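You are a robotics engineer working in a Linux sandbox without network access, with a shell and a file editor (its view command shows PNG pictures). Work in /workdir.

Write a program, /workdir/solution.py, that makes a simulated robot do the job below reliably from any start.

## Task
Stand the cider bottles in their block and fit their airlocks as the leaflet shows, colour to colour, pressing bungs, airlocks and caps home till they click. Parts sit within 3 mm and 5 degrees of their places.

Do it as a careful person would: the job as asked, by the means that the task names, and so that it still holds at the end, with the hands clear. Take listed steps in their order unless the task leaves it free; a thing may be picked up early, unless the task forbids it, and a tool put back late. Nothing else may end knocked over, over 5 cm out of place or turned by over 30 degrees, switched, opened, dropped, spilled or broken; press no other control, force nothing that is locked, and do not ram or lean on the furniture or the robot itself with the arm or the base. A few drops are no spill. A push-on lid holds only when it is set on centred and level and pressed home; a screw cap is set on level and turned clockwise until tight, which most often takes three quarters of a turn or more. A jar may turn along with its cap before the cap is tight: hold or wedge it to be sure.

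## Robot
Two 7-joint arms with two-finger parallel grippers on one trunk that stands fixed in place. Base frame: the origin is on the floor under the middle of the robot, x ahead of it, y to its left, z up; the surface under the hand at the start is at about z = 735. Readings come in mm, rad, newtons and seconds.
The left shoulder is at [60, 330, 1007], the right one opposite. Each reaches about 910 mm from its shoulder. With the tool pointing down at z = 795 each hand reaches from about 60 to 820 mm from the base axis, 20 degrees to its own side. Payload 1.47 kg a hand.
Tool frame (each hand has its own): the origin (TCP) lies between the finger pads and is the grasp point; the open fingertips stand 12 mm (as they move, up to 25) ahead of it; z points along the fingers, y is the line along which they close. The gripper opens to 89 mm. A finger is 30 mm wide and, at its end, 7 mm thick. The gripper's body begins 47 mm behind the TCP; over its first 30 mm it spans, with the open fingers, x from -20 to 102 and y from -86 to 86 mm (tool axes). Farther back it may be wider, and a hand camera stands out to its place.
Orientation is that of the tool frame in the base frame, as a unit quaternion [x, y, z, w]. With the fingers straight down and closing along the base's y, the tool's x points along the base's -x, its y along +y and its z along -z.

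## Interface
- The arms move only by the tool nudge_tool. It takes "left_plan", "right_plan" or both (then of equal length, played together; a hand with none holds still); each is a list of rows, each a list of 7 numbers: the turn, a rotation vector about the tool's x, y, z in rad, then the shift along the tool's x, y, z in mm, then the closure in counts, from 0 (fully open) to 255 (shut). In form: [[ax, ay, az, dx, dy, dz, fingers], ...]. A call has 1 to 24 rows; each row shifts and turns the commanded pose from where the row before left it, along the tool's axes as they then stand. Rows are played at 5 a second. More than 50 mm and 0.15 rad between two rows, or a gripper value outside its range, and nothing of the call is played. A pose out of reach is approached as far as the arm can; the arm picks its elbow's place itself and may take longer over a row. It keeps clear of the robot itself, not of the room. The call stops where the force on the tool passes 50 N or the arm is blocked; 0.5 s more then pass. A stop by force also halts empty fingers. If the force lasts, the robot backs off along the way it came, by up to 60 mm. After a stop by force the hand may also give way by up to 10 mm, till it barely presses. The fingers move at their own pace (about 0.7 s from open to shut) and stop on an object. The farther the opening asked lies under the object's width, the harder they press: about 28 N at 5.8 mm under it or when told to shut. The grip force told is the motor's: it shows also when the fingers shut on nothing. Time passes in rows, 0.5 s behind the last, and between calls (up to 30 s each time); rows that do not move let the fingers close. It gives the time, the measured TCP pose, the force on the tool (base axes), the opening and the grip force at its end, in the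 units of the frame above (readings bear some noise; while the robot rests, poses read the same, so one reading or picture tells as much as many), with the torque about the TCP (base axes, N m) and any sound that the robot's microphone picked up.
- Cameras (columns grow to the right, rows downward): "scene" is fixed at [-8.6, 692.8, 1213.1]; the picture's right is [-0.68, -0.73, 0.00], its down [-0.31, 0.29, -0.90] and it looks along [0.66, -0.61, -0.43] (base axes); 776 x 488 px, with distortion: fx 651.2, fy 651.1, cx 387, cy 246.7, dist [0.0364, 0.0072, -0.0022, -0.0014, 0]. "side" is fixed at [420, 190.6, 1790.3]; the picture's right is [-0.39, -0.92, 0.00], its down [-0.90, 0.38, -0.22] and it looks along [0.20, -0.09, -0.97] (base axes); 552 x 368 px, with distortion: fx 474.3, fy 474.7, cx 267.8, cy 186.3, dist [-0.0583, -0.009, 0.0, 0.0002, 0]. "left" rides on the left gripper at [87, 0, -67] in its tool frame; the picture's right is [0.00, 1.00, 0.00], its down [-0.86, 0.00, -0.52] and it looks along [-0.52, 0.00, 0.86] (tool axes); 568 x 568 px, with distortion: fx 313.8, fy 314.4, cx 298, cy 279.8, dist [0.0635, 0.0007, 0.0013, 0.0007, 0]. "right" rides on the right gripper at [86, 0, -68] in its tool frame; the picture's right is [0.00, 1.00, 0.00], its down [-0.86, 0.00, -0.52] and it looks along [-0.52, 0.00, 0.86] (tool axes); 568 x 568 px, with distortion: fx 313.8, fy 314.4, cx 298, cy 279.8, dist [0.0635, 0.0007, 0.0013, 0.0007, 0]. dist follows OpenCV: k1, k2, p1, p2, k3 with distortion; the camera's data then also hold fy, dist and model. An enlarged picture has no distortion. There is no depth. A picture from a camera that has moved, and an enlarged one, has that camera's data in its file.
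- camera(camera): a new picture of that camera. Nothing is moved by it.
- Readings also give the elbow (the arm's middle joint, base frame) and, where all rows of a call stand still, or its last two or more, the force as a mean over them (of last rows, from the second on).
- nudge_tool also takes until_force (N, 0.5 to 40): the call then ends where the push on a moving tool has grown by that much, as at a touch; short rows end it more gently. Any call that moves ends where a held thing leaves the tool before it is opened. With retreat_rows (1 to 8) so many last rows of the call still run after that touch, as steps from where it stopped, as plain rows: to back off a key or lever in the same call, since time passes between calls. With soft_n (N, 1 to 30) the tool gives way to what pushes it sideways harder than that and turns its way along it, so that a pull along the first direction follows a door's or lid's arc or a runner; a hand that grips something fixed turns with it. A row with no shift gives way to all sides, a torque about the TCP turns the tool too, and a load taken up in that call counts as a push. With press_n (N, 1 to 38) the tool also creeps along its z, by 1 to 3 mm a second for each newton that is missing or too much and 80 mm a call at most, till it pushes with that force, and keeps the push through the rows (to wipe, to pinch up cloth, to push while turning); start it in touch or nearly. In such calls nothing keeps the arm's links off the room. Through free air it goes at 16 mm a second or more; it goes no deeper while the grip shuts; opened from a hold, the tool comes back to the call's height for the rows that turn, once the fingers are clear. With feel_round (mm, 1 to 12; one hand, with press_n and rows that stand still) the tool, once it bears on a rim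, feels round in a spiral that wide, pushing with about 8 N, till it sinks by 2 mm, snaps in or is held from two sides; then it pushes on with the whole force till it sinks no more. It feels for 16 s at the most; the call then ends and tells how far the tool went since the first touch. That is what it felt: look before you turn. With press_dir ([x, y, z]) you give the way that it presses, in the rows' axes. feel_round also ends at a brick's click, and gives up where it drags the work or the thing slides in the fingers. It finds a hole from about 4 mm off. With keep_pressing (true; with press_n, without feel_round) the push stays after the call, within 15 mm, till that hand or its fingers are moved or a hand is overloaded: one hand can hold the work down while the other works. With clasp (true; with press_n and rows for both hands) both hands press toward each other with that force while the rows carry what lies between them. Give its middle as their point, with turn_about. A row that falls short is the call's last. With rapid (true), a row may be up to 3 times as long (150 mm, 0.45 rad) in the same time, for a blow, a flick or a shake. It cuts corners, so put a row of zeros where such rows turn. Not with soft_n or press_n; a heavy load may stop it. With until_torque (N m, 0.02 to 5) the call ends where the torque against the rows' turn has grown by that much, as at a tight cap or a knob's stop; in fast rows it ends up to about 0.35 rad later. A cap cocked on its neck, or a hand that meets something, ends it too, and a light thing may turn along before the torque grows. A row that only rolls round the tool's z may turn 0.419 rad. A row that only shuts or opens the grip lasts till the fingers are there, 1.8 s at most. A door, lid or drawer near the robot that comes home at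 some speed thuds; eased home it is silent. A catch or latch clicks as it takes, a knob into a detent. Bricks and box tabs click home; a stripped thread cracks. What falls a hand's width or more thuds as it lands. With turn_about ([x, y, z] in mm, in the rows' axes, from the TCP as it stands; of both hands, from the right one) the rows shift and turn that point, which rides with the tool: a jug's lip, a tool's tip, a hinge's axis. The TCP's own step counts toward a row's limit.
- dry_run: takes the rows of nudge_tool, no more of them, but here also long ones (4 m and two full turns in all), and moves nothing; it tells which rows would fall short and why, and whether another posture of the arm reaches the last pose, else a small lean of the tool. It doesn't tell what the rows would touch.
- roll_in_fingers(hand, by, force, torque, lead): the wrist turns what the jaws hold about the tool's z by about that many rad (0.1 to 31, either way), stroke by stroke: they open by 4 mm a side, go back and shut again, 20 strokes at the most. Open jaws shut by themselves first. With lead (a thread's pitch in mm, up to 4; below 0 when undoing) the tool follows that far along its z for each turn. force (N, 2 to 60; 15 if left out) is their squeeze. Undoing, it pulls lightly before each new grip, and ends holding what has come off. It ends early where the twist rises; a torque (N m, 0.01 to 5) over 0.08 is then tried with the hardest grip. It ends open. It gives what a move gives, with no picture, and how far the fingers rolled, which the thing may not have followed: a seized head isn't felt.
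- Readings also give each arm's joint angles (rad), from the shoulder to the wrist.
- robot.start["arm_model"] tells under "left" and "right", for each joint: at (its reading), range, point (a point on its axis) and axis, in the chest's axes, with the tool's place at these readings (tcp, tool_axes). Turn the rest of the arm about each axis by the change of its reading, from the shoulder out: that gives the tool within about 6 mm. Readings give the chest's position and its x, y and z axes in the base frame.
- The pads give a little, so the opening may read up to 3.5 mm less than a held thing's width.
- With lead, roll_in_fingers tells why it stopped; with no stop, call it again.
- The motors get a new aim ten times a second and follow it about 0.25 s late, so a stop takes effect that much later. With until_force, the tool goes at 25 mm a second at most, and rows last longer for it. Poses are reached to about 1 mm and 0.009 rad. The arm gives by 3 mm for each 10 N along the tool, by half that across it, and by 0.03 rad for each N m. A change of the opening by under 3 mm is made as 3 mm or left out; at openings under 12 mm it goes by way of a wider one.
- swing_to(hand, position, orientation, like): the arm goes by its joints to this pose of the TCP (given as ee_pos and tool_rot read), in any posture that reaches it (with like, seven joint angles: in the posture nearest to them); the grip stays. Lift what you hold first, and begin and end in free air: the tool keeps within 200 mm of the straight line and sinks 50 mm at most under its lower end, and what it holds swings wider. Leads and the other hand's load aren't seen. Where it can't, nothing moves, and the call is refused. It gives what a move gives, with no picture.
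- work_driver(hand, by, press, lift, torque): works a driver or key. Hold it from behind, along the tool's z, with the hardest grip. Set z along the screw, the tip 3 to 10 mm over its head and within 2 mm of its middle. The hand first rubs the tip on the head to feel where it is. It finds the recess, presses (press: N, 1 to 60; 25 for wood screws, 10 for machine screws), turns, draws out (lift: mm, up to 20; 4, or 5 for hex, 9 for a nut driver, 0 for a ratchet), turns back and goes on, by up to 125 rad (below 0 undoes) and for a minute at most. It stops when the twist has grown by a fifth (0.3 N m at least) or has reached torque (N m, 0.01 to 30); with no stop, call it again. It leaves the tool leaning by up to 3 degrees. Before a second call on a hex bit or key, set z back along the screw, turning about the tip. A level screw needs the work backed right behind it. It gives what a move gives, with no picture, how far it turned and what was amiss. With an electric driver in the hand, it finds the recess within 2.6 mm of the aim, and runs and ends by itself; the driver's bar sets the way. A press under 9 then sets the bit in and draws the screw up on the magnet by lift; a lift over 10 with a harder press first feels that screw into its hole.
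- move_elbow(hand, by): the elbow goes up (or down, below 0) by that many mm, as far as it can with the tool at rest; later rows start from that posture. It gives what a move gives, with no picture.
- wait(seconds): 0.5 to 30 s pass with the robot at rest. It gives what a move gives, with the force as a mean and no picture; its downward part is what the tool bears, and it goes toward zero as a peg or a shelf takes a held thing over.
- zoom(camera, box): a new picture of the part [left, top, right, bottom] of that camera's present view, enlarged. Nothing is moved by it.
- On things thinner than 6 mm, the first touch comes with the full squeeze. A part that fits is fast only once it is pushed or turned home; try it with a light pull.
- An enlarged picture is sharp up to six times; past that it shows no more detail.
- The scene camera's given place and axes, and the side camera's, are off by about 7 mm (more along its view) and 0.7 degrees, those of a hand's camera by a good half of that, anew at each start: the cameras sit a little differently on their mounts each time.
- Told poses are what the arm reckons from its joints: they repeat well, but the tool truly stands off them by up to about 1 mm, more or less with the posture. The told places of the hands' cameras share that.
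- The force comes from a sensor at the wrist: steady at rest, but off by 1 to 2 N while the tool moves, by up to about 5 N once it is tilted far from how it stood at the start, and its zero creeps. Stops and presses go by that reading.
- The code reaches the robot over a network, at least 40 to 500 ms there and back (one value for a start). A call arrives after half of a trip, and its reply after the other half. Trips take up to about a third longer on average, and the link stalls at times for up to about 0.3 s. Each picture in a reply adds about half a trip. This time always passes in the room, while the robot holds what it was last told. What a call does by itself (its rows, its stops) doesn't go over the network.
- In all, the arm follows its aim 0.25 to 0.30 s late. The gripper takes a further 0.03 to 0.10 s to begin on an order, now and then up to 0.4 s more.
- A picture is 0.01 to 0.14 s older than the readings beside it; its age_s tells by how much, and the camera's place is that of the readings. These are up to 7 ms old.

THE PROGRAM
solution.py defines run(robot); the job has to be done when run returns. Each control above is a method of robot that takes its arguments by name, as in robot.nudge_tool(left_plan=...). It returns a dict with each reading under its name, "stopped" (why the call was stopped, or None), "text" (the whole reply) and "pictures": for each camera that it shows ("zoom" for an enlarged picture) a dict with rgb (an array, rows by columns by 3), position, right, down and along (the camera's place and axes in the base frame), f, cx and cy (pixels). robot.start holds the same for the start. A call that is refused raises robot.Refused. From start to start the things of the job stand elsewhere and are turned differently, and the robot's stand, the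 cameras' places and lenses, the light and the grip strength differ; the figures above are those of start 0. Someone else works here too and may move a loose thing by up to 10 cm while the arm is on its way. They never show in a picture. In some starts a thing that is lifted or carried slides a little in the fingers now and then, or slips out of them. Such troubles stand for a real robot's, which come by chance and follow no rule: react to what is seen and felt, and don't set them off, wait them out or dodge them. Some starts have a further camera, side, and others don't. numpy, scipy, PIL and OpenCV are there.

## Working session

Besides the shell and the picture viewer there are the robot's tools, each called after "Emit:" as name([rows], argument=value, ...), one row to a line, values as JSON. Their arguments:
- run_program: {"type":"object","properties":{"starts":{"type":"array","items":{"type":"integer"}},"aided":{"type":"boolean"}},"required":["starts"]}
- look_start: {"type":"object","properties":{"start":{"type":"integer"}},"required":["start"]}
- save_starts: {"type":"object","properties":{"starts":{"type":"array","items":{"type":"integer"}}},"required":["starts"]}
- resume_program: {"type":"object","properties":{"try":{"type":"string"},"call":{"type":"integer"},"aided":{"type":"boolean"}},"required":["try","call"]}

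Start 0 reads:
time_s: 0.0
left_ee_pos: [400.7, 231.9, 1066.5]
left_tool_rot: [0.0, 1.0, 0.0, -0.001]
left_force: [0.0, 0.0, 0.0]
left_ft_torque: [0.0, 0.0, 0.0]
left_gripper_width: 88.8
left_gripper_force: 0.0
left_joint angles: [1.445, -0.724, -0.815, 2.133, -0.503, 1.557, -2.36]
left_elbow: [77.0, 501.1, 1250.0]
right_ee_pos: [383.3, -81.2, 1058.1]
right_tool_rot: [0.0, 1.0, 0.0, 0.001]
right_force: [0.0, 0.0, 0.0]
right_ft_torque: [0.0, 0.0, 0.0]
right_gripper_width: 88.8
right_gripper_force: 0.1
right_joint angles: [0.794, -0.244, -0.122, 2.033, -0.03, 1.351, -2.459]
right_elbow: [49.9, -349.1, 1303.9]
chest position: [0.0, 0.1, 1007.2]
chest axes: [[1.0, 0.0, 0.0], [0.0, 1.0, 0.0], [0.0, 0.0, 1.0]]
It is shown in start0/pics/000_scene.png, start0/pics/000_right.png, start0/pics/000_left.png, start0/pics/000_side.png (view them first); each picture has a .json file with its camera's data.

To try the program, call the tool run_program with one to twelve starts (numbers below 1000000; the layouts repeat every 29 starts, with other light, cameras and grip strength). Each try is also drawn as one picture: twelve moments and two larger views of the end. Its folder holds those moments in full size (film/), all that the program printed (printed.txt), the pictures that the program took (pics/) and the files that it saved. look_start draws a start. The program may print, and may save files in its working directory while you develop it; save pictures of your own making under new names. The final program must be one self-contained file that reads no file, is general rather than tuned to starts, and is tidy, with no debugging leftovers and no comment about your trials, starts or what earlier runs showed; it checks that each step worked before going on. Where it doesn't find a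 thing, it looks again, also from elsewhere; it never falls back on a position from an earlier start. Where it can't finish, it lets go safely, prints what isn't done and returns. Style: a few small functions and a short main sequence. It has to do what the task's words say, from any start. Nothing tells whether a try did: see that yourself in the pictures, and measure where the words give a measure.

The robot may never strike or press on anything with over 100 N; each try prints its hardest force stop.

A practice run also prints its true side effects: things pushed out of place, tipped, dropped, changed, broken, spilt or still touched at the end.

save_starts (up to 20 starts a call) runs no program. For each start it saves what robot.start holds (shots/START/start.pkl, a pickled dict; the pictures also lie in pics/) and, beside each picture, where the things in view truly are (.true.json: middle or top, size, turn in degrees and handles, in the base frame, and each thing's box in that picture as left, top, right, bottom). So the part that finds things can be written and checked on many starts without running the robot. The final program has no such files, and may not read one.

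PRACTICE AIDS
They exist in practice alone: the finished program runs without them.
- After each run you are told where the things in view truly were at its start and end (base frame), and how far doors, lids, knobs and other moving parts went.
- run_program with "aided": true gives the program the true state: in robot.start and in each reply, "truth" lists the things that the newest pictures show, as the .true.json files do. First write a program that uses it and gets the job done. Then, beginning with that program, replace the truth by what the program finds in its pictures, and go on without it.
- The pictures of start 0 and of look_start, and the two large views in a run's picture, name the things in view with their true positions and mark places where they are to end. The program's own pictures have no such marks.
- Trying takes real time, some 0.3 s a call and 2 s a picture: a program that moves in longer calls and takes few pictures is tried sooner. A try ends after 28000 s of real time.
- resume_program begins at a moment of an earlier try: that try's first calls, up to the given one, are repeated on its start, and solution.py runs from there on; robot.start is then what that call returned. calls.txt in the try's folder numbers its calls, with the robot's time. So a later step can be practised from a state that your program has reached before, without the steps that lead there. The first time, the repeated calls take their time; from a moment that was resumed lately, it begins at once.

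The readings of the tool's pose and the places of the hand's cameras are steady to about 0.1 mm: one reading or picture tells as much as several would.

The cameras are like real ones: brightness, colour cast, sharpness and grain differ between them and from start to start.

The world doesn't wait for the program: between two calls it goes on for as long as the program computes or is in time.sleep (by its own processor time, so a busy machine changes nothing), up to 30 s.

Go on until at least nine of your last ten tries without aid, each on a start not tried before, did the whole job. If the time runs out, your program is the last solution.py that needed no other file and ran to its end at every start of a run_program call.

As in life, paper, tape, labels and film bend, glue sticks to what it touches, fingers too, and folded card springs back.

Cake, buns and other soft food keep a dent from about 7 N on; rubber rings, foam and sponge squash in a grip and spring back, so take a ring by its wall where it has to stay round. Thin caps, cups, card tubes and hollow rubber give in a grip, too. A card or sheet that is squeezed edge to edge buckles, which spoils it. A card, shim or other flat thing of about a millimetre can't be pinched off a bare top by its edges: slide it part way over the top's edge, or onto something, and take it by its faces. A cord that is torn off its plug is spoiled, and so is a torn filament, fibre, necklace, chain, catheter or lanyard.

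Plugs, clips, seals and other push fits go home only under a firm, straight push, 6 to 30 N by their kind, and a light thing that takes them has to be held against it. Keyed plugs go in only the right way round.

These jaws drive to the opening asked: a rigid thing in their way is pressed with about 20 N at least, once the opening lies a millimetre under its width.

```bash
cd /workdir; ls -laR . | head -50; for f in start0/pics/*.json; do echo $f; cat $f; echo; done; nproc; free -g; python3 -c "import cv2, scipy, numpy; print(cv2.__version__, scipy.__version__, numpy.__version__)"; python3 --version
```

```text
.:
total 16
drwxr-xr-x  4 agent agent 4096 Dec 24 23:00 .
drwxr-xr-x 22 root  root  4096 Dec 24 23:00 ..
drwxr-xr-x  2 agent agent 4096 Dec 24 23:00 pics
drwxr-xr-x  3 agent agent 4096 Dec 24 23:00 start0

./pics:
total 8
drwxr-xr-x 2 agent agent 4096 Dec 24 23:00 .
drwxr-xr-x 4 agent agent 4096 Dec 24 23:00 ..

./start0:
total 12
drwxr-xr-x 3 agent agent 4096 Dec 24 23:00 .
drwxr-xr-x 4 agent agent 4096 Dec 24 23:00 ..
drwxr-xr-x 2 agent agent 4096 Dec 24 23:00 pics

./start0/pics:
total 1536
drwxr-xr-x 2 agent agent   4096 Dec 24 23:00 .
drwxr-xr-x 3 agent agent   4096 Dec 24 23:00 ..
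-rw-r--r-- 1 agent agent    272 Jan  1  1970 000_left.json
-rw-r--r-- 1 agent agent 339474 Jan  1  1970 000_left.png
-rw-r--r-- 1 agent agent    270 Jan  1  1970 000_right.json
-rw-r--r-- 1 agent agent 387248 Jan  1  1970 000_right.png
-rw-r--r-- 1 agent agent    275 Jan  1  1970 000_scene.json
-rw-r--r-- 1 agent agent 551671 Jan  1  1970 000_scene.png
-rw-r--r-- 1 agent agent    270 Jan  1  1970 000_side.json
-rw-r--r-- 1 agent agent 262954 Jan  1  1970 000_side.png
start0/pics/000_left.json
{"position": [313.0, 231.9, 1134.0], "right": [-0.0012, 1.0, -0.0014], "down": [0.8566, 0.0018, 0.5161], "along": [0.5161, -0.0006, -0.8566], "f": 313.8, "cx": 298.0, "cy": 279.8, "fy": 314.4, "dist": [0.0635, 0.0007, 0.0013, 0.0007, 0], "model": "radial", "age_s": 0.081}
start0/pics/000_right.json
{"position": [297.2, -81.1, 1125.4], "right": [-0.001, 1.0, -0.001], "down": [0.8556, 0.0013, 0.5177], "along": [0.5177, -0.0004, -0.8556], "f": 313.8, "cx": 298.0, "cy": 279.8, "fy": 314.4, "dist": [0.0635, 0.0007, 0.0013, 0.0007, 0], "model": "radial", "age_s": 0.095}
start0/pics/000_scene.json
{"position": [-8.6, 692.8, 1213.1], "right": [-0.6789, -0.7342, 0.0], "down": [-0.3137, 0.2901, -0.9041], "along": [0.6638, -0.6138, -0.4272], "f": 651.2, "cx": 387.0, "cy": 246.7, "fy": 651.1, "dist": [0.0364, 0.0072, -0.0022, -0.0014, 0], "model": "radial", "age_s": 0.114}
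start0/pics/000_side.json
{"position": [420.0, 190.6, 1790.3], "right": [-0.3948, -0.9188, 0.0], "down": [-0.8957, 0.3849, -0.2225], "along": [0.2044, -0.0878, -0.9749], "f": 474.3, "cx": 267.8, "cy": 186.3, "fy": 474.7, "dist": [-0.0583, -0.009, 0.0, 0.0002, 0], "model": "radial", "age_s": 0.1}
2
               total        used        free      shared  buff/cache   available
Mem:               3           0           3           0           0           3
Swap:              0           0           0
4.12.0 1.16.1 2.3.5
Python 3.13.15
```

View /workdir/start0/pics/000_scene.png

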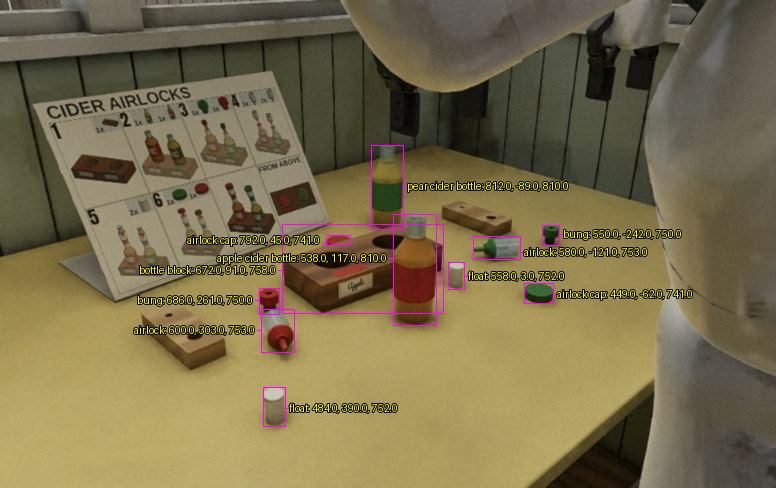

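View /workdir/start0/pics/000_right.png

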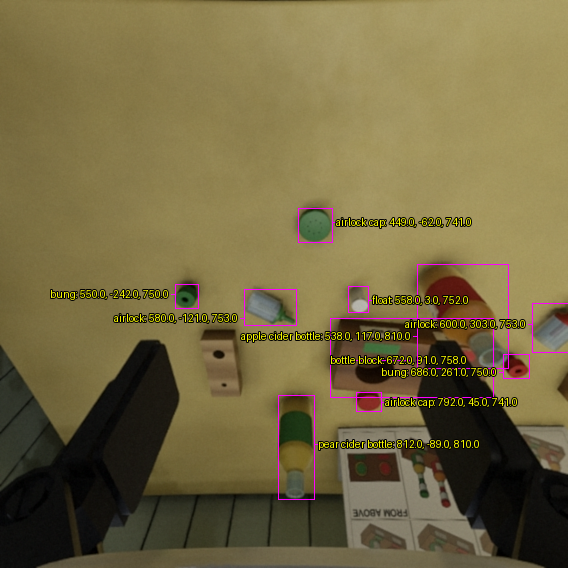

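View /workdir/start0/pics/000_left.png

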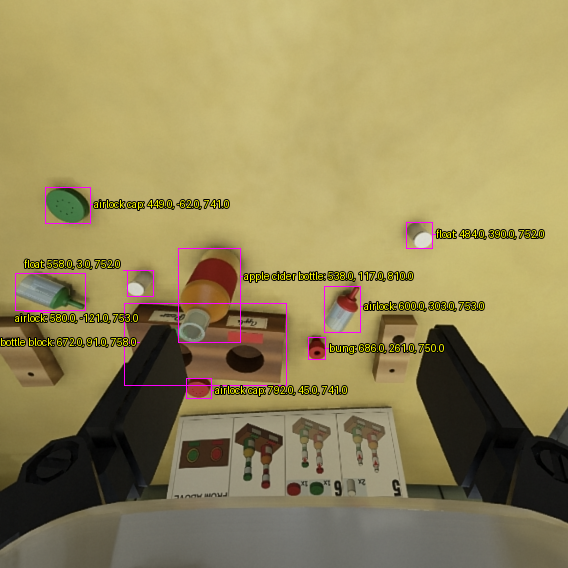

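View /workdir/start0/pics/000_side.png

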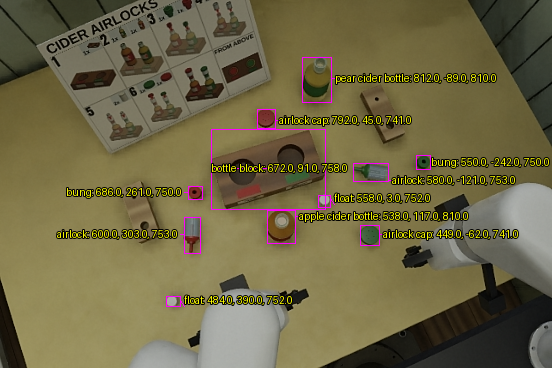

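Emit:
save_starts(starts=[0,1,2,3,4,5,6,7,8,9,10,11,12,13,14])

```text
shots/0: start.pkl, pics/000_scene.true.json, pics/000_right.true.json, pics/000_left.true.json, pics/000_side.true.json
shots/1: start.pkl, pics/000_scene.true.json, pics/000_right.true.json, pics/000_left.true.json, pics/000_side.true.json
shots/2: start.pkl, pics/000_scene.true.json, pics/000_right.true.json, pics/000_left.true.json, pics/000_side.true.json
shots/3: start.pkl, pics/000_scene.true.json, pics/000_right.true.json, pics/000_left.true.json, pics/000_side.true.json
shots/4: start.pkl, pics/000_scene.true.json, pics/000_right.true.json, pics/000_left.true.json, pics/000_side.true.json
shots/5: start.pkl, pics/000_scene.true.json, pics/000_right.true.json, pics/000_left.true.json, pics/000_side.true.json
shots/6: start.pkl, pics/000_scene.true.json, pics/000_right.true.json, pics/000_left.true.json, pics/000_side.true.json
shots/7: start.pkl, pics/000_scene.true.json, pics/000_right.true.json, pics/000_left.true.json, pics/000_side.true.json
shots/8: start.pkl, pics/000_scene.true.json, pics/000_right.true.json, pics/000_left.true.json, pics/000_side.true.json
shots/9: start.pkl, pics/000_scene.true.json, pics/000_right.true.json, pics/000_left.true.json, pics/000_side.true.json
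shots/10: start.pkl, pics/000_scene.true.json, pics/000_right.true.json, pics/000_left.true.json, pics/000_side.true.json
shots/11: start.pkl, pics/000_scene.true.json, pics/000_right.true.json, pics/000_left.true.json, pics/000_side.true.json
shots/12: start.pkl, pics/000_scene.true.json, pics/000_right.true.json, pics/000_left.true.json, pics/000_side.true.json
shots/13: start.pkl, pics/000_scene.true.json, pics/000_right.true.json, pics/000_left.true.json, pics/000_side.true.json
shots/14: start.pkl, pics/000_scene.true.json, pics/000_right.true.json, pics/000_left.true.json, pics/000_side.true.json
```

Emit:
save_starts(starts=[15,16,17,18,19,20,21,22,23,24,25,26,27,28])

```text
shots/15: start.pkl, pics/000_scene.true.json, pics/000_right.true.json, pics/000_left.true.json, pics/000_side.true.json
shots/16: start.pkl, pics/000_scene.true.json, pics/000_right.true.json, pics/000_left.true.json, pics/000_side.true.json
shots/17: start.pkl, pics/000_scene.true.json, pics/000_right.true.json, pics/000_left.true.json, pics/000_side.true.json
shots/18: start.pkl, pics/000_scene.true.json, pics/000_right.true.json, pics/000_left.true.json, pics/000_side.true.json
shots/19: start.pkl, pics/000_scene.true.json, pics/000_right.true.json, pics/000_left.true.json, pics/000_side.true.json
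shots/20: start.pkl, pics/000_scene.true.json, pics/000_right.true.json, pics/000_left.true.json, pics/000_side.true.json
shots/21: start.pkl, pics/000_scene.true.json, pics/000_right.true.json, pics/000_left.true.json, pics/000_side.true.json
shots/22: start.pkl, pics/000_scene.true.json, pics/000_right.true.json, pics/000_left.true.json, pics/000_side.true.json
shots/23: start.pkl, pics/000_scene.true.json, pics/000_right.true.json, pics/000_left.true.json, pics/000_side.true.json
shots/24: start.pkl, pics/000_scene.true.json, pics/000_right.true.json, pics/000_left.true.json, pics/000_side.true.json
shots/25: start.pkl, pics/000_scene.true.json, pics/000_right.true.json, pics/000_left.true.json, pics/000_side.true.json
shots/26: start.pkl, pics/000_scene.true.json, pics/000_right.true.json, pics/000_left.true.json, pics/000_side.true.json
shots/27: start.pkl, pics/000_scene.true.json, pics/000_right.true.json, pics/000_left.true.json, pics/000_side.true.json
shots/28: start.pkl, pics/000_scene.true.json, pics/000_right.true.json, pics/000_left.true.json, pics/000_side.true.json
```

```bash
cd /workdir; ls shots/0 shots/0/pics; cat shots/0/pics/000_side.true.json; echo; python3 -c "
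import pickle
d=pickle.load(open('shots/0/start.pkl','rb'))
for k,v in d.items():
    if k=='pictures':
        for c,p in v.items(): print(c,{a:(b if a!='rgb' else b.shape) for a,b in p.items()})
    else: print(k,':',v)
"
```

```text
shots/0:
pics
start.pkl

shots/0/pics:
000_left.json
000_left.png
000_left.true.json
000_right.json
000_right.png
000_right.true.json
000_scene.json
000_scene.png
000_scene.true.json
000_side.json
000_side.png
000_side.true.json
{"time_s": 0.0, "things": [{"name": "bottle block", "centre": [672.0, 91.0, 758.0], "size": [230.0, 110.0, 46.0], "yaw": -96.0, "tilt": 0, "foot_top_z": [735.0, 781.0], "box": [211, 129, 325, 209]}, {"name": "apple cider bottle", "centre": [538.0, 117.0, 810.0], "size": [58.0, 58.0, 150.0], "yaw": 38.0, "tilt": 0, "foot_top_z": [735.0, 885.0], "box": [267, 210, 295, 243]}, {"name": "float", "centre": [484.0, 390.0, 752.0], "size": [23.0, 22.0, 35.0], "yaw": -71.0, "tilt": 0, "foot_top_z": [735.0, 770.0], "box": [166, 296, 180, 306]}, {"name": "pear cider bottle", "centre": [812.0, -89.0, 810.0], "size": [58.0, 58.0, 150.0], "yaw": 100.0, "tilt": 0, "foot_top_z": [735.0, 885.0], "box": [302, 57, 331, 102]}, {"name": "float", "centre": [558.0, 3.0, 752.0], "size": [23.0, 22.0, 35.0], "yaw": -53.0, "tilt": 0, "foot_top_z": [735.0, 770.0], "box": [318, 195, 330, 207]}, {"name": "bung", "centre": [686.0, 261.0, 750.0], "size": [29.0, 27.0, 30.0], "yaw": -115.0, "tilt": 0, "foot_top_z": [735.0, 765.0], "box": [188, 186, 202, 199]}, {"name": "airlock", "centre": [600.0, 303.0, 753.0], "size": [36.0, 36.0, 75.0], "yaw": 157.0, "tilt": 90, "foot_top_z": [735.0, 771.0], "box": [184, 217, 200, 253]}, {"name": "airlock cap", "centre": [792.0, 45.0, 741.0], "size": [43.0, 42.0, 13.0], "yaw": 23.0, "tilt": 0, "foot_top_z": [735.0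, 748.0], "box": [257, 109, 275, 128]}, {"name": "bung", "centre": [550.0, -242.0, 750.0], "size": [29.0, 27.0, 30.0], "yaw": -7.0, "tilt": 0, "foot_top_z": [735.0, 765.0], "box": [416, 155, 430, 169]}, {"name": "airlock", "centre": [580.0, -121.0, 753.0], "size": [36.0, 36.0, 75.0], "yaw": 58.0, "tilt": 90, "foot_top_z": [735.0, 771.0], "box": [353, 163, 388, 181]}, {"name": "airlock cap", "centre": [449.0, -62.0, 741.0], "size": [43.0, 42.0, 13.0], "yaw": 128.0, "tilt": 0, "foot_top_z": [735.0, 748.0], "box": [360, 225, 379, 245]}]}
stopped : None
text : time_s: 0.0
left_ee_pos: [400.7, 231.9, 1066.5]
left_tool_rot: [0.0, 1.0, 0.0, -0.001]
left_force: [0.0, 0.0, 0.0]
left_ft_torque: [0.0, 0.0, 0.0]
left_gripper_width: 88.8
left_gripper_force: 0.0
left_joint angles: [1.445, -0.724, -0.815, 2.133, -0.503, 1.557, -2.36]
left_elbow: [77.0, 501.1, 1250.0]
right_ee_pos: [383.3, -81.2, 1058.1]
right_tool_rot: [0.0, 1.0, 0.0, 0.001]
right_force: [0.0, 0.0, 0.0]
right_ft_torque: [0.0, 0.0, 0.0]
right_gripper_width: 88.8
right_gripper_force: 0.1
right_joint angles: [0.794, -0.244, -0.122, 2.033, -0.03, 1.351, -2.459]
right_elbow: [49.9, -349.1, 1303.9]
chest position: [0.0, 0.1, 1007.2]
chest axes: [[1.0, 0.0, 0.0], [0.0, 1.0, 0.0], [0.0, 0.0, 1.0]]
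time_s : 0.0
left_ee_pos : [400.7, 231.9, 1066.5]
left_tool_rot : [0.0, 1.0, 0.0, -0.001]
left_force : [0.0, 0.0, 0.0]
left_ft_torque : [0.0, 0.0, 0.0]
left_gripper_width : 88.8
left_gripper_force : 0.0
left_joint angles : [1.445, -0.724, -0.815, 2.133, -0.503, 1.557, -2.36]
left_elbow : [77.0, 501.1, 1250.0]
right_ee_pos : [383.3, -81.2, 1058.1]
right_tool_rot : [0.0, 1.0, 0.0, 0.001]
right_force : [0.0, 0.0, 0.0]
right_ft_torque : [0.0, 0.0, 0.0]
right_gripper_width : 88.8
right_gripper_force : 0.1
right_joint angles : [0.794, -0.244, -0.122, 2.033, -0.03, 1.351, -2.459]
right_elbow : [49.9, -349.1, 1303.9]
chest position : [0.0, 0.1, 1007.2]
chest axes : [[1.0, 0.0, 0.0], [0.0, 1.0, 0.0], [0.0, 0.0, 1.0]]
scene {'position': array([  -8.6,  692.8, 1213.1]), 'right': array([-0.6789, -0.7342,  0.    ]), 'down': array([-0.3137,  0.2901, -0.9041]), 'along': array([ 0.6638, -0.6138, -0.4272]), 'f': 651.2, 'cx': 387.0, 'cy': 246.7, 'fy': 651.1, 'dist': array([ 0.0364,  0.0072, -0.0022, -0.0014,  0.    ]), 'model': 'radial', 'age_s': 0.114, 'rgb': (488, 776, 3)}
right {'position': array([ 297.2,  -81.1, 1125.4]), 'right': array([-0.001,  1.   , -0.001]), 'down': array([0.8556, 0.0013, 0.5177]), 'along': array([ 5.177e-01, -4.000e-04, -8.556e-01]), 'f': 313.8, 'cx': 298.0, 'cy': 279.8, 'fy': 314.4, 'dist': array([0.0635, 0.0007, 0.0013, 0.0007, 0.    ]), 'model': 'radial', 'age_s': 0.095, 'rgb': (568, 568, 3)}
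left {'position': array([ 313. ,  231.9, 1134. ]), 'right': array([-0.0012,  1.    , -0.0014]), 'down': array([0.8566, 0.0018, 0.5161]), 'along': array([ 5.161e-01, -6.000e-04, -8.566e-01]), 'f': 313.8, 'cx': 298.0, 'cy': 279.8, 'fy': 314.4, 'dist': array([0.0635, 0.0007, 0.0013, 0.0007, 0.    ]), 'model': 'radial', 'age_s': 0.081, 'rgb': (568, 568, 3)}
side {'position': array([ 420. ,  190.6, 1790.3]), 'right': array([-0.3948, -0.9188,  0.    ]), 'down': array([-0.8957,  0.3849, -0.2225]), 'along': array([ 0.2044, -0.0878, -0.9749]), 'f': 474.3, 'cx': 267.8, 'cy': 186.3, 'fy': 474.7, 'dist': array([-0.0583, -0.009 ,  0.    ,  0.0002,  0.    ]), 'model': 'radial', 'age_s': 0.1, 'rgb': (368, 552, 3)}
arm_model : {'left': {'at': [1.44531, -0.72396, -0.81524, 2.13209, -0.50213, 1.55718, -2.35969], 'range': [[-3.05433, 3.05433], [-2.02458, 2.05949], [-3.05433, 3.05433], [-0.05236, 3.15905], [-3.05433, 3.05433], [-1.65806, 3.10669], [-3.05433, 3.05433]], 'point': [[60.0, 330.0, 0.0], [60.0, 330.0, 0.0], [35.7, 522.6, 219.5], [77.0, 500.6, 243.3], [347.2, 285.3, 306.4], [347.2, 285.3, 306.4], [401.0, 231.7, 209.3]], 'axis': [[0.0, 0.0, -1.0], [0.9921, 0.1252, 0.0], [0.0829, -0.6572, -0.7492], [0.612, 0.6268, -0.4822], [-0.71, 0.7041, 0.0142], [0.7042, 0.71, -0.001], [0.0011, 0.0003, 1.0]], 'slides': [False, False, False, False, False, False, False], 'tcp': [400.8, 231.7, 59.5], 'tool_axes': [[-1.0, -0.0006, 0.0011], [-0.0006, 1.0, -0.0003], [-0.0011, -0.0003, -1.0]]}, 'right': {'at': [0.79447, -0.24435, -0.12147, 2.03296, -0.03037, 1.35036, -2.45882], 'range': [[-3.05433, 3.05433], [-2.02458, 2.05949], [-3.05433, 3.05433], [-0.05236, 3.15905], [-3.05433, 3.05433], [-1.65806, 3.10669], [-3.05433, 3.05433]], 'point': [[60.0, -330.0, 0.0], [60.0, -330.0, 0.0], [10.3, -380.6, 284.3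], [50.3, -349.0, 296.9], [324.1, -129.1, 298.0], [324.1, -129.1, 298.0], [383.2, -81.1, 201.0]], 'axis': [[0.0, 0.0, 1.0], [-0.7135, 0.7007, 0.0], [-0.1695, -0.1726, 0.9703], [-0.6259, 0.7794, 0.0293], [0.757, 0.6161, -0.2177], [-0.6313, 0.7756, -0.0003], [0.001, 0.0004, -1.0]], 'slides': [False, False, False, False, False, False, False], 'tcp': [383.3, -81.0, 51.2], 'tool_axes': [[-1.0, -0.0004, -0.001], [-0.0004, 1.0, 0.0004], [0.001, 0.0004, -1.0]]}}
```

```bash
cd /workdir; cat > tab.py <<'E'
import pickle, json, glob
import numpy as np
for s in range(29):
    d=pickle.load(open(f'shots/{s}/start.pkl','rb'))
    th={}
    for f in glob.glob(f'shots/{s}/pics/*.true.json'):
        for t in json.load(open(f))['things']:
            th[(t['name'],tuple(t['centre']))]=t
    print('==',s,list(d['pictures']),d['left_ee_pos'],d['right_ee_pos'],d['chest position'], 'scene',d['pictures']['scene']['position'], d['pictures']['scene']['rgb'].shape, d['pictures']['left']['rgb'].shape, d['pictures']['left']['f'])
    for k in sorted(th):
        t=th[k]; print('   ',t['name'],t['centre'],t['size'],t['yaw'],t['tilt'],t['foot_top_z'])
E
python3 tab.py | head -190
```

```text
== 0 ['scene', 'right', 'left', 'side'] [400.7, 231.9, 1066.5] [383.3, -81.2, 1058.1] [0.0, 0.1, 1007.2] scene [  -8.6  692.8 1213.1] (488, 776, 3) (568, 568, 3) 313.8
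    airlock [580.0, -121.0, 753.0] [36.0, 36.0, 75.0] 58.0 90 [735.0, 771.0]
    airlock [600.0, 303.0, 753.0] [36.0, 36.0, 75.0] 157.0 90 [735.0, 771.0]
    airlock cap [449.0, -62.0, 741.0] [43.0, 42.0, 13.0] 128.0 0 [735.0, 748.0]
    airlock cap [792.0, 45.0, 741.0] [43.0, 42.0, 13.0] 23.0 0 [735.0, 748.0]
    apple cider bottle [538.0, 117.0, 810.0] [58.0, 58.0, 150.0] 38.0 0 [735.0, 885.0]
    bottle block [672.0, 91.0, 758.0] [230.0, 110.0, 46.0] -96.0 0 [735.0, 781.0]
    bung [550.0, -242.0, 750.0] [29.0, 27.0, 30.0] -7.0 0 [735.0, 765.0]
    bung [686.0, 261.0, 750.0] [29.0, 27.0, 30.0] -115.0 0 [735.0, 765.0]
    float [484.0, 390.0, 752.0] [23.0, 22.0, 35.0] -71.0 0 [735.0, 770.0]
    float [558.0, 3.0, 752.0] [23.0, 22.0, 35.0] -53.0 0 [735.0, 770.0]
    pear cider bottle [812.0, -89.0, 810.0] [58.0, 58.0, 150.0] 100.0 0 [735.0, 885.0]
== 1 ['scene', 'right', 'left', 'side'] [484.8, 457.4, 1056.2] [455.8, -80.6, 1026.5] [-0.1, 0.1, 1007.2] scene [  51.1 1742.1 1377.3] (488, 776, 3) (568, 568, 3) 313.8
    airlock [581.0, 136.0, 753.0] [36.0, 36.0, 75.0] -27.0 90 [735.0, 771.0]
    airlock [624.0, 579.0, 753.0] [36.0, 36.0, 75.0] 8.0 90 [735.0, 771.0]
    airlock cap [503.0, -54.0, 741.0] [43.0, 42.0, 13.0] 16.0 0 [735.0, 748.0]
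    airlock cap [821.0, 485.0, 741.0] [43.0, 42.0, 13.0] 0.0 0 [735.0, 748.0]
    airlock holder [694.0, -160.0, 748.0] [50.0, 130.0, 26.0] -90.0 0 [735.0, 761.0]
    airlock holder [694.0, 440.0, 748.0] [50.0, 130.0, 26.0] -90.0 0 [735.0, 761.0]
    apple cider bottle [595.0, 261.0, 810.0] [58.0, 58.0, 150.0] -131.0 0 [735.0, 885.0]
    bottle block [714.0, 157.0, 758.0] [230.0, 110.0, 46.0] -94.0 0 [735.0, 781.0]
    bung [533.0, 377.0, 750.0] [29.0, 27.0, 30.0] 53.0 0 [735.0, 765.0]
    bung [593.0, 70.0, 750.0] [29.0, 27.0, 30.0] 22.0 0 [735.0, 765.0]
    float [466.0, 231.0, 752.0] [23.0, 22.0, 35.0] -108.0 0 [735.0, 770.0]
    float [484.0, 147.0, 752.0] [23.0, 22.0, 35.0] 8.0 0 [735.0, 770.0]
    pear cider bottle [821.0, -21.0, 810.0] [58.0, 58.0, 150.0] -79.0 0 [735.0, 885.0]
== 2 ['scene', 'right', 'left', 'side'] [419.9, 193.9, 1065.9] [419.3, -194.3, 1072.8] [-0.1, 0.1, 1006.8] scene [  27.2  917.7 1252.4] (488, 776, 3) (568, 568, 3) 313.8
    airlock [434.0, 302.0, 753.0] [36.0, 36.0, 75.0] -106.0 90 [735.0, 771.0]
    airlock [510.0, 95.0, 753.0] [36.0, 36.0, 75.0] 86.0 90 [735.0, 771.0]
    airlock cap [660.0, 495.0, 741.0] [43.0, 42.0, 13.0] -118.0 0 [735.0, 748.0]
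    airlock cap [847.0, -301.0, 741.0] [43.0, 42.0, 13.0] 64.0 0 [735.0, 748.0]
    airlock holder [644.0, -210.0, 748.0] [50.0, 130.0, 26.0] -90.0 0 [735.0, 761.0]
    airlock holder [644.0, 390.0, 748.0] [50.0, 130.0, 26.0] -90.0 0 [735.0, 761.0]
    apple cider bottle [646.0, 233.0, 810.0] [58.0, 58.0, 150.0] 62.0 0 [735.0, 885.0]
    bottle block [675.0, 71.0, 758.0] [230.0, 110.0, 46.0] 12.0 0 [735.0, 781.0]
    bung [411.0, 108.0, 750.0] [29.0, 27.0, 30.0] 1.0 0 [735.0, 765.0]
    bung [512.0, -224.0, 750.0] [29.0, 27.0, 30.0] -126.0 0 [735.0, 765.0]
    float [496.0, 231.0, 752.0] [23.0, 22.0, 35.0] -71.0 0 [735.0, 770.0]
    float [740.0, -187.0, 752.0] [23.0, 22.0, 35.0] 35.0 0 [735.0, 770.0]
    pear cider bottle [516.0, -133.0, 810.0] [58.0, 58.0, 150.0] 3.0 0 [735.0, 885.0]
== 3 ['scene', 'right', 'left', 'side'] [444.4, 131.0, 1015.1] [469.5, -383.0, 1009.7] [0.1, -0.1, 1007.1] scene [ -25.7 -634.7 1205.8] (488, 776, 3) (568, 568, 3) 313.8
    airlock [493.0, -182.0, 753.0] [36.0, 36.0, 75.0] 73.0 90 [735.0, 771.0]
    airlock [554.0, 23.0, 753.0] [36.0, 36.0, 75.0] 80.0 90 [735.0, 771.0]
    airlock cap [447.0, 41.0, 741.0] [43.0, 42.0, 13.0] -126.0 0 [735.0, 748.0]
    airlock cap [670.0, -404.0, 741.0] [43.0, 42.0, 13.0] -64.0 0 [735.0, 748.0]
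    airlock holder [558.0, 277.0, 748.0] [50.0, 130.0, 26.0] -114.0 0 [735.0, 761.0]
    airlock holder [644.0, -310.0, 748.0] [50.0, 130.0, 26.0] -90.0 0 [735.0, 761.0]
    apple cider bottle [646.0, 170.0, 810.0] [58.0, 58.0, 150.0] -28.0 0 [735.0, 885.0]
    bottle block [688.0, -126.0, 758.0] [230.0, 110.0, 46.0] -2.0 0 [735.0, 781.0]
    bung [619.0, -230.0, 750.0] [29.0, 27.0, 30.0] 178.0 0 [735.0, 765.0]
    bung [622.0, 302.0, 747.0] [29.0, 27.0, 30.0] 109.0 69 [725.0, 769.0]
    float [529.0, 109.0, 752.0] [23.0, 22.0, 35.0] 50.0 0 [735.0, 770.0]
    float [541.0, -78.0, 752.0] [23.0, 22.0, 35.0] -86.0 0 [735.0, 770.0]
    pear cider bottle [661.0, 54.0, 810.0] [58.0, 58.0, 150.0] 139.0 0 [735.0, 885.0]
== 4 ['scene', 'right', 'left', 'side'] [435.4, 158.4, 993.6] [426.3, -180.0, 1074.2] [-0.0, 0.0, 1007.0] scene [ 171.8  840.5 1071.8] (488, 776, 3) (568, 568, 3) 313.8
    airlock [603.0, 254.0, 753.0] [36.0, 36.0, 75.0] -116.0 90 [735.0, 771.0]
    airlock [691.0, -354.0, 753.0] [36.0, 36.0, 75.0] 52.0 90 [735.0, 771.0]
    airlock cap [411.0, -222.0, 741.0] [43.0, 42.0, 13.0] -23.0 0 [735.0, 748.0]
    airlock cap [686.0, -37.0, 741.0] [43.0, 42.0, 13.0] 10.0 0 [735.0, 748.0]
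    airlock holder [644.0, -260.0, 748.0] [50.0, 130.0, 26.0] -90.0 0 [735.0, 761.0]
    airlock holder [644.0, 340.0, 748.0] [50.0, 130.0, 26.0] -90.0 0 [735.0, 761.0]
    apple cider bottle [768.0, 372.0, 810.0] [58.0, 58.0, 150.0] 34.0 0 [735.0, 885.0]
    bottle block [468.0, 83.0, 758.0] [230.0, 110.0, 46.0] 175.0 0 [735.0, 781.0]
    bung [443.0, 244.0, 750.0] [29.0, 27.0, 30.0] 80.0 0 [735.0, 765.0]
    bung [514.0, -117.0, 750.0] [29.0, 27.0, 30.0] 113.0 0 [735.0, 765.0]
    float [698.0, 53.0, 752.0] [23.0, 22.0, 35.0] 88.0 0 [735.0, 770.0]
    float [768.0, 3.0, 752.0] [23.0, 22.0, 35.0] 23.0 0 [735.0, 770.0]
    pear cider bottle [775.0, -173.0, 810.0] [58.0, 58.0, 150.0] -106.0 0 [735.0, 885.0]
== 5 ['scene', 'right', 'left', 'side'] [442.9, 136.5, 989.2] [414.0, -204.9, 1057.9] [0.0, 0.1, 1007.0] scene [ 195.7  725.  1163.7] (488, 776, 3) (568, 568, 3) 313.8
    airlock [763.0, 18.0, 753.0] [36.0, 36.0, 75.0] -115.0 90 [735.0, 771.0]
    airlock [764.0, -410.0, 753.0] [36.0, 36.0, 75.0] -106.0 90 [735.0, 771.0]
    airlock cap [545.0, -79.0, 741.0] [43.0, 42.0, 13.0] 68.0 0 [735.0, 748.0]
    airlock cap [651.0, -215.0, 741.0] [43.0, 42.0, 13.0] -173.0 0 [735.0, 748.0]
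    airlock holder [644.0, -310.0, 748.0] [50.0, 130.0, 26.0] -90.0 0 [735.0, 761.0]
    airlock holder [644.0, 290.0, 748.0] [50.0, 130.0, 26.0] -90.0 0 [735.0, 761.0]
    apple cider bottle [709.0, 177.0, 810.0] [58.0, 58.0, 150.0] -143.0 0 [735.0, 885.0]
    bottle block [527.0, 53.0, 758.0] [230.0, 110.0, 46.0] 169.0 0 [735.0, 781.0]
    bung [448.0, 215.0, 750.0] [29.0, 27.0, 30.0] 36.0 0 [735.0, 765.0]
    bung [713.0, -86.0, 750.0] [29.0, 27.0, 30.0] 128.0 0 [735.0, 765.0]
    float [410.0, -83.0, 752.0] [23.0, 22.0, 35.0] -163.0 0 [735.0, 770.0]
    float [531.0, -355.0, 752.0] [23.0, 22.0, 35.0] -55.0 0 [735.0, 770.0]
    pear cider bottle [753.0, -190.0, 810.0] [58.0, 58.0, 150.0] 95.0 0 [735.0, 885.0]
== 6 ['scene', 'right', 'left', 'side'] [448.1, 223.2, 991.4] [366.5, -138.2, 1085.0] [-0.1, -0.0, 1007.0] scene [ 299.8  839.7 1224.5] (488, 776, 3) (568, 568, 3) 313.8
    airlock [487.0, 353.0, 753.0] [36.0, 36.0, 75.0] -111.0 90 [735.0, 771.0]
    airlock [662.0, -195.0, 753.0] [36.0, 36.0, 75.0] 162.0 90 [735.0, 771.0]
    airlock cap [368.0, -121.0, 741.0] [43.0, 42.0, 13.0] -47.0 0 [735.0, 748.0]
    airlock cap [586.0, -60.0, 741.0] [43.0, 42.0, 13.0] 53.0 0 [735.0, 748.0]
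    airlock holder [644.0, 290.0, 748.0] [50.0, 130.0, 26.0] -90.0 0 [735.0, 761.0]
    apple cider bottle [484.0, 39.0, 810.0] [58.0, 58.0, 150.0] -128.0 0 [735.0, 885.0]
    bottle block [681.0, 104.0, 758.0] [230.0, 110.0, 46.0] 144.0 0 [735.0, 781.0]
    bung [404.0, -41.0, 750.0] [29.0, 27.0, 30.0] 149.0 0 [735.0, 765.0]
    bung [737.0, 367.0, 750.0] [29.0, 27.0, 30.0] 29.0 0 [735.0, 765.0]
    float [505.0, 180.0, 752.0] [23.0, 22.0, 35.0] -177.0 0 [735.0, 770.0]
    float [539.0, -410.0, 752.0] [23.0, 22.0, 35.0] 87.0 0 [735.0, 770.0]
    pear cider bottle [705.0, -92.0, 810.0] [58.0, 58.0, 150.0] -50.0 0 [735.0, 885.0]
== 7 ['scene', 'right', 'left', 'side'] [468.3, 213.5, 1032.0] [436.7, -153.5, 1061.3] [0.1, -0.0, 1006.9] scene [ -87.9 1176.5 1257.8] (488, 776, 3) (568, 568, 3) 313.8
    airlock [523.0, 72.0, 753.0] [36.0, 36.0, 75.0] -160.0 90 [735.0, 771.0]
    airlock [673.0, 12.0, 753.0] [36.0, 36.0, 75.0] 175.0 90 [735.0, 771.0]
    airlock cap [689.0, -309.0, 741.0] [43.0, 42.0, 13.0] -153.0 0 [735.0, 748.0]
    airlock cap [736.0, 498.0, 741.0] [43.0, 42.0, 13.0] -24.0 0 [735.0, 748.0]
    airlock holder [644.0, -210.0, 748.0] [50.0, 130.0, 26.0] -90.0 0 [735.0, 761.0]
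    airlock holder [644.0, 390.0, 748.0] [50.0, 130.0, 26.0] -90.0 0 [735.0, 761.0]
    apple cider bottle [683.0, 284.0, 810.0] [58.0, 58.0, 150.0] 68.0 0 [735.0, 885.0]
    bottle block [697.0, 152.0, 758.0] [230.0, 110.0, 46.0] -179.0 0 [735.0, 781.0]
    bung [731.0, -43.0, 750.0] [29.0, 27.0, 30.0] -18.0 0 [735.0, 765.0]
    bung [787.0, 363.0, 750.0] [29.0, 27.0, 30.0] -166.0 0 [735.0, 765.0]
    float [474.0, 215.0, 752.0] [23.0, 22.0, 35.0] -80.0 0 [735.0, 770.0]
    float [495.0, -18.0, 752.0] [23.0, 22.0, 35.0] -155.0 0 [735.0, 770.0]
    pear cider bottle [455.0, -128.0, 810.0] [58.0, 58.0, 150.0] 40.0 0 [735.0, 885.0]
== 8 ['scene', 'right', 'left', 'side'] [420.3, 312.0, 1052.4] [380.2, -93.4, 1061.1] [-0.1, 0.2, 1006.9] scene [ 254.3  811.4 1282.5] (488, 776, 3) (568, 568, 3) 313.8
    airlock [492.0, -210.0, 753.0] [36.0, 36.0, 75.0] -6.0 90 [735.0, 771.0]
    airlock [763.0, 356.0, 753.0] [36.0, 36.0, 75.0] -55.0 90 [735.0, 771.0]
    airlock cap [333.0, 192.0, 741.0] [43.0, 42.0, 13.0] -38.0 0 [735.0, 748.0]
    airlock cap [430.0, 71.0, 741.0] [43.0, 42.0, 13.0] -33.0 0 [735.0, 748.0]
    airlock holder [644.0, -260.0, 748.0] [50.0, 130.0, 26.0] -90.0 0 [735.0, 761.0]
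    airlock holder [644.0, 340.0, 748.0] [50.0, 130.0, 26.0] -90.0 0 [735.0, 761.0]
    apple cider bottle [661.0, 203.0, 810.0] [58.0, 58.0, 150.0] -71.0 0 [735.0, 885.0]
    bottle block [688.0, 35.0, 758.0] [230.0, 110.0, 46.0] -153.0 0 [735.0, 781.0]
    bung [510.0, -80.0, 750.0] [29.0, 27.0, 30.0] -37.0 0 [735.0, 765.0]
    bung [548.0, 174.0, 750.0] [29.0, 27.0, 30.0] 25.0 0 [735.0, 765.0]
    float [559.0, 414.0, 752.0] [23.0, 22.0, 35.0] 103.0 0 [735.0, 770.0]
    float [842.0, -142.0, 752.0] [23.0, 22.0, 35.0] -7.0 0 [735.0, 770.0]
    pear cider bottle [766.0, -271.0, 810.0] [58.0, 58.0, 150.0] -111.0 0 [735.0, 885.0]
== 9 ['scene', 'right', 'left', 'side'] [487.0, 128.9, 989.7] [376.7, -268.3, 1063.7] [0.0, 0.0, 1006.9] scene [  58.8 1032.2 1341.3] (488, 776, 3) (568, 568, 3) 313.8
    airlock [454.0, -387.0, 753.0] [36.0, 36.0, 75.0] -152.0 90 [735.0, 771.0]
    airlock [734.0, 316.0, 753.0] [36.0, 36.0, 75.0] 44.0 90 [735.0, 771.0]
    airlock cap [507.0, -314.0, 741.0] [43.0, 42.0, 13.0] 4.0 0 [735.0, 748.0]
    airlock cap [685.0, 93.0, 741.0] [43.0, 42.0, 13.0] 22.0 0 [735.0, 748.0]
    airlock holder [644.0, -410.0, 748.0] [50.0, 130.0, 26.0] -90.0 0 [735.0, 761.0]
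    airlock holder [644.0, 190.0, 748.0] [50.0, 130.0, 26.0] -90.0 0 [735.0, 761.0]
    apple cider bottle [710.0, 9.0, 810.0] [58.0, 58.0, 150.0] 94.0 0 [735.0, 885.0]
    bottle block [507.0, -140.0, 758.0] [230.0, 110.0, 46.0] -142.0 0 [735.0, 781.0]
    bung [747.0, -182.0, 750.0] [29.0, 27.0, 30.0] -173.0 0 [735.0, 765.0]
    bung [783.0, 169.0, 750.0] [29.0, 27.0, 30.0] 24.0 0 [735.0, 765.0]
    float [705.0, -128.0, 752.0] [23.0, 22.0, 35.0] 65.0 0 [735.0, 770.0]
    float [748.0, -366.0, 752.0] [23.0, 22.0, 35.0] -20.0 0 [735.0, 770.0]
    pear cider bottle [650.0, -305.0, 810.0] [58.0, 58.0, 150.0] 81.0 0 [735.0, 885.0]
== 10 ['scene', 'right', 'left', 'side'] [302.7, 648.8, 1069.6] [379.3, -97.4, 1077.0] [0.1, 0.1, 1007.0] scene [-7.0000e-01  1.3671e+03  1.2206e+03] (488, 776, 3) (568, 568, 3) 313.8
    airlock [680.0, 336.0, 753.0] [36.0, 36.0, 75.0] -119.0 90 [735.0, 771.0]
    airlock [775.0, 131.0, 753.0] [36.0, 36.0, 75.0] 148.0 90 [735.0, 771.0]
    airlock cap [669.0, 242.0, 741.0] [43.0, 42.0, 13.0] 122.0 0 [735.0, 748.0]
    airlock cap [739.0, -278.0, 741.0] [43.0, 42.0, 13.0] -173.0 0 [735.0, 748.0]
    apple cider bottle [568.0, 193.0, 810.0] [58.0, 58.0, 150.0] -56.0 0 [735.0, 885.0]
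    bottle block [506.0, 46.0, 758.0] [230.0, 110.0, 46.0] -171.0 0 [735.0, 781.0]
    bung [730.0, 543.0, 750.0] [29.0, 27.0, 30.0] -80.0 0 [735.0, 765.0]
    bung [760.0, 51.0, 750.0] [29.0, 27.0, 30.0] -64.0 0 [735.0, 765.0]
    float [676.0, 501.0, 752.0] [23.0, 22.0, 35.0] -86.0 0 [735.0, 770.0]
    float [677.0, 64.0, 752.0] [23.0, 22.0, 35.0] 147.0 0 [735.0, 770.0]
    pear cider bottle [543.0, -156.0, 810.0] [58.0, 58.0, 150.0] 130.0 0 [735.0, 885.0]
== 11 ['scene', 'right', 'left', 'side'] [454.4, 280.9, 1033.2] [360.9, -151.2, 1091.4] [-0.1, -0.0, 1007.1] scene [ 260.6  783.6 1242.2] (488, 776, 3) (568, 568, 3) 313.8
    airlock [584.0, -254.0, 753.0] [36.0, 36.0, 75.0] 126.0 90 [735.0, 771.0]
    airlock [590.0, 362.0, 753.0] [36.0, 36.0, 75.0] 131.0 90 [735.0, 771.0]
    airlock cap [663.0, 80.0, 741.0] [43.0, 42.0, 13.0] 151.0 0 [735.0, 748.0]
    airlock cap [751.0, 154.0, 741.0] [43.0, 42.0, 13.0] 120.0 0 [735.0, 748.0]
    airlock holder [744.0, 340.0, 748.0] [50.0, 130.0, 26.0] -90.0 0 [735.0, 761.0]
    apple cider bottle [866.0, 46.0, 810.0] [58.0, 58.0, 150.0] -115.0 0 [735.0, 885.0]
    bottle block [491.0, 43.0, 758.0] [230.0, 110.0, 46.0] 154.0 0 [735.0, 781.0]
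    bung [723.0, -64.0, 750.0] [29.0, 27.0, 30.0] -154.0 0 [735.0, 765.0]
    bung [815.0, 182.0, 750.0] [29.0, 27.0, 30.0] -140.0 0 [735.0, 765.0]
    float [731.0, 89.0, 752.0] [23.0, 22.0, 35.0] 124.0 0 [735.0, 770.0]
    float [746.0, -122.0, 752.0] [23.0, 22.0, 35.0] 21.0 0 [735.0, 770.0]
    pear cider bottle [588.0, -110.0, 810.0] [58.0, 58.0, 150.0] 158.0 0 [735.0, 885.0]
== 12 ['scene', 'right', 'left', 'side'] [456.9, 73.5, 1026.5] [384.8, -257.1, 1081.5] [-0.1, -0.1, 1007.0] scene [  18.5  603.5 1285.5] (488, 776, 3) (568, 568, 3) 313.8
    airlock [498.0, 152.0, 753.0] [36.0, 36.0, 75.0] -176.0 90 [735.0, 771.0]
    airlock [740.0, -158.0, 753.0] [36.0, 36.0, 75.0] -82.0 90 [735.0, 771.0]
    airlock cap [592.0, -48.0, 741.0] [43.0, 42.0, 13.0] -75.0 0 [735.0, 748.0]
    airlock cap [799.0, -408.0, 741.0] [43.0, 42.0, 13.0] -139.0 0 [735.0, 748.0]
    airlock holder [644.0, -360.0, 748.0] [50.0, 130.0, 26.0] -90.0 0 [735.0, 761.0]
    airlock holder [644.0, 240.0, 748.0] [50.0, 130.0, 26.0] -90.0 0 [735.0, 761.0]
    apple cider bottle [500.0, 13.0, 810.0] [58.0, 58.0, 150.0] -160.0 0 [735.0, 885.0]
    bottle block [413.0, -136.0, 758.0] [230.0, 110.0, 46.0] -159.0 0 [735.0, 781.0]
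    bung [588.0, -262.0, 750.0] [29.0, 27.0, 30.0] -131.0 0 [735.0, 765.0]
    bung [592.0, 70.0, 750.0] [29.0, 27.0, 30.0] 157.0 0 [735.0, 765.0]
    float [666.0, 155.0, 752.0] [23.0, 22.0, 35.0] 27.0 0 [735.0, 770.0]
    float [714.0, -40.0, 752.0] [23.0, 22.0, 35.0] 153.0 0 [735.0, 770.0]
    pear cider bottle [733.0, -253.0, 810.0] [58.0, 58.0, 150.0] 16.0 0 [735.0, 885.0]
== 13 ['scene', 'right', 'left', 'side'] [450.6, 306.4, 1037.6] [385.6, -67.5, 1076.3] [0.0, -0.0, 1006.8] scene [  87.8 1191.2 1376.6] (488, 776, 3) (568, 568, 3) 313.8
    airlock [680.0, 138.0, 753.0] [36.0, 36.0, 75.0] -144.0 90 [735.0, 771.0]
    airlock [757.0, -179.0, 778.0] [36.0, 36.0, 75.0] 41.0 3 [740.0, 817.0]
    airlock cap [659.0, 253.0, 741.0] [43.0, 42.0, 13.0] 17.0 0 [735.0, 748.0]
    airlock cap [690.0, 33.0, 741.0] [43.0, 42.0, 13.0] 123.0 0 [735.0, 748.0]
    airlock holder [694.0, 390.0, 748.0] [50.0, 130.0, 26.0] -90.0 0 [735.0, 761.0]
    apple cider bottle [798.0, 164.0, 810.0] [58.0, 58.0, 150.0] 17.0 0 [735.0, 885.0]
    bottle block [525.0, 154.0, 758.0] [230.0, 110.0, 46.0] 84.0 0 [735.0, 781.0]
    bung [502.0, 448.0, 750.0] [29.0, 27.0, 30.0] 2.0 0 [735.0, 765.0]
    bung [557.0, -8.0, 750.0] [29.0, 27.0, 30.0] -172.0 0 [735.0, 765.0]
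    float [408.0, 261.0, 752.0] [23.0, 22.0, 35.0] -163.0 0 [735.0, 770.0]
    float [765.0, 67.0, 752.0] [23.0, 22.0, 35.0] 23.0 0 [735.0, 770.0]
    pear cider bottle [522.0, -154.0, 810.0] [58.0, 58.0, 150.0] 89.0 0 [735.0, 885.0]
== 14 ['scene', 'right', 'left', 'side'] [418.3, 198.5, 1010.9] [377.2, -105.3, 1080.8] [-0.0, 0.1, 1007.1] scene [ 342.4  794.7 1142.5] (488, 776, 3) (568, 568, 3) 313.8Traceback (most recent call last):
  File "/workdir/tab.py", line 11, in <module>
    t=th[k]; print('   ',t['name'],t['centre'],t['size'],t['yaw'],t['tilt'],t['foot_top_z'])
             ~~~~~^^^^^^^^^^^^^^^^^^^^^^^^^^^^^^^^^^^^^^^^^^^^^^^^^^^^^^^^^^^^^^^^^^^^^^^^^^
BrokenPipeError: [Errno 32] Broken pipe
```

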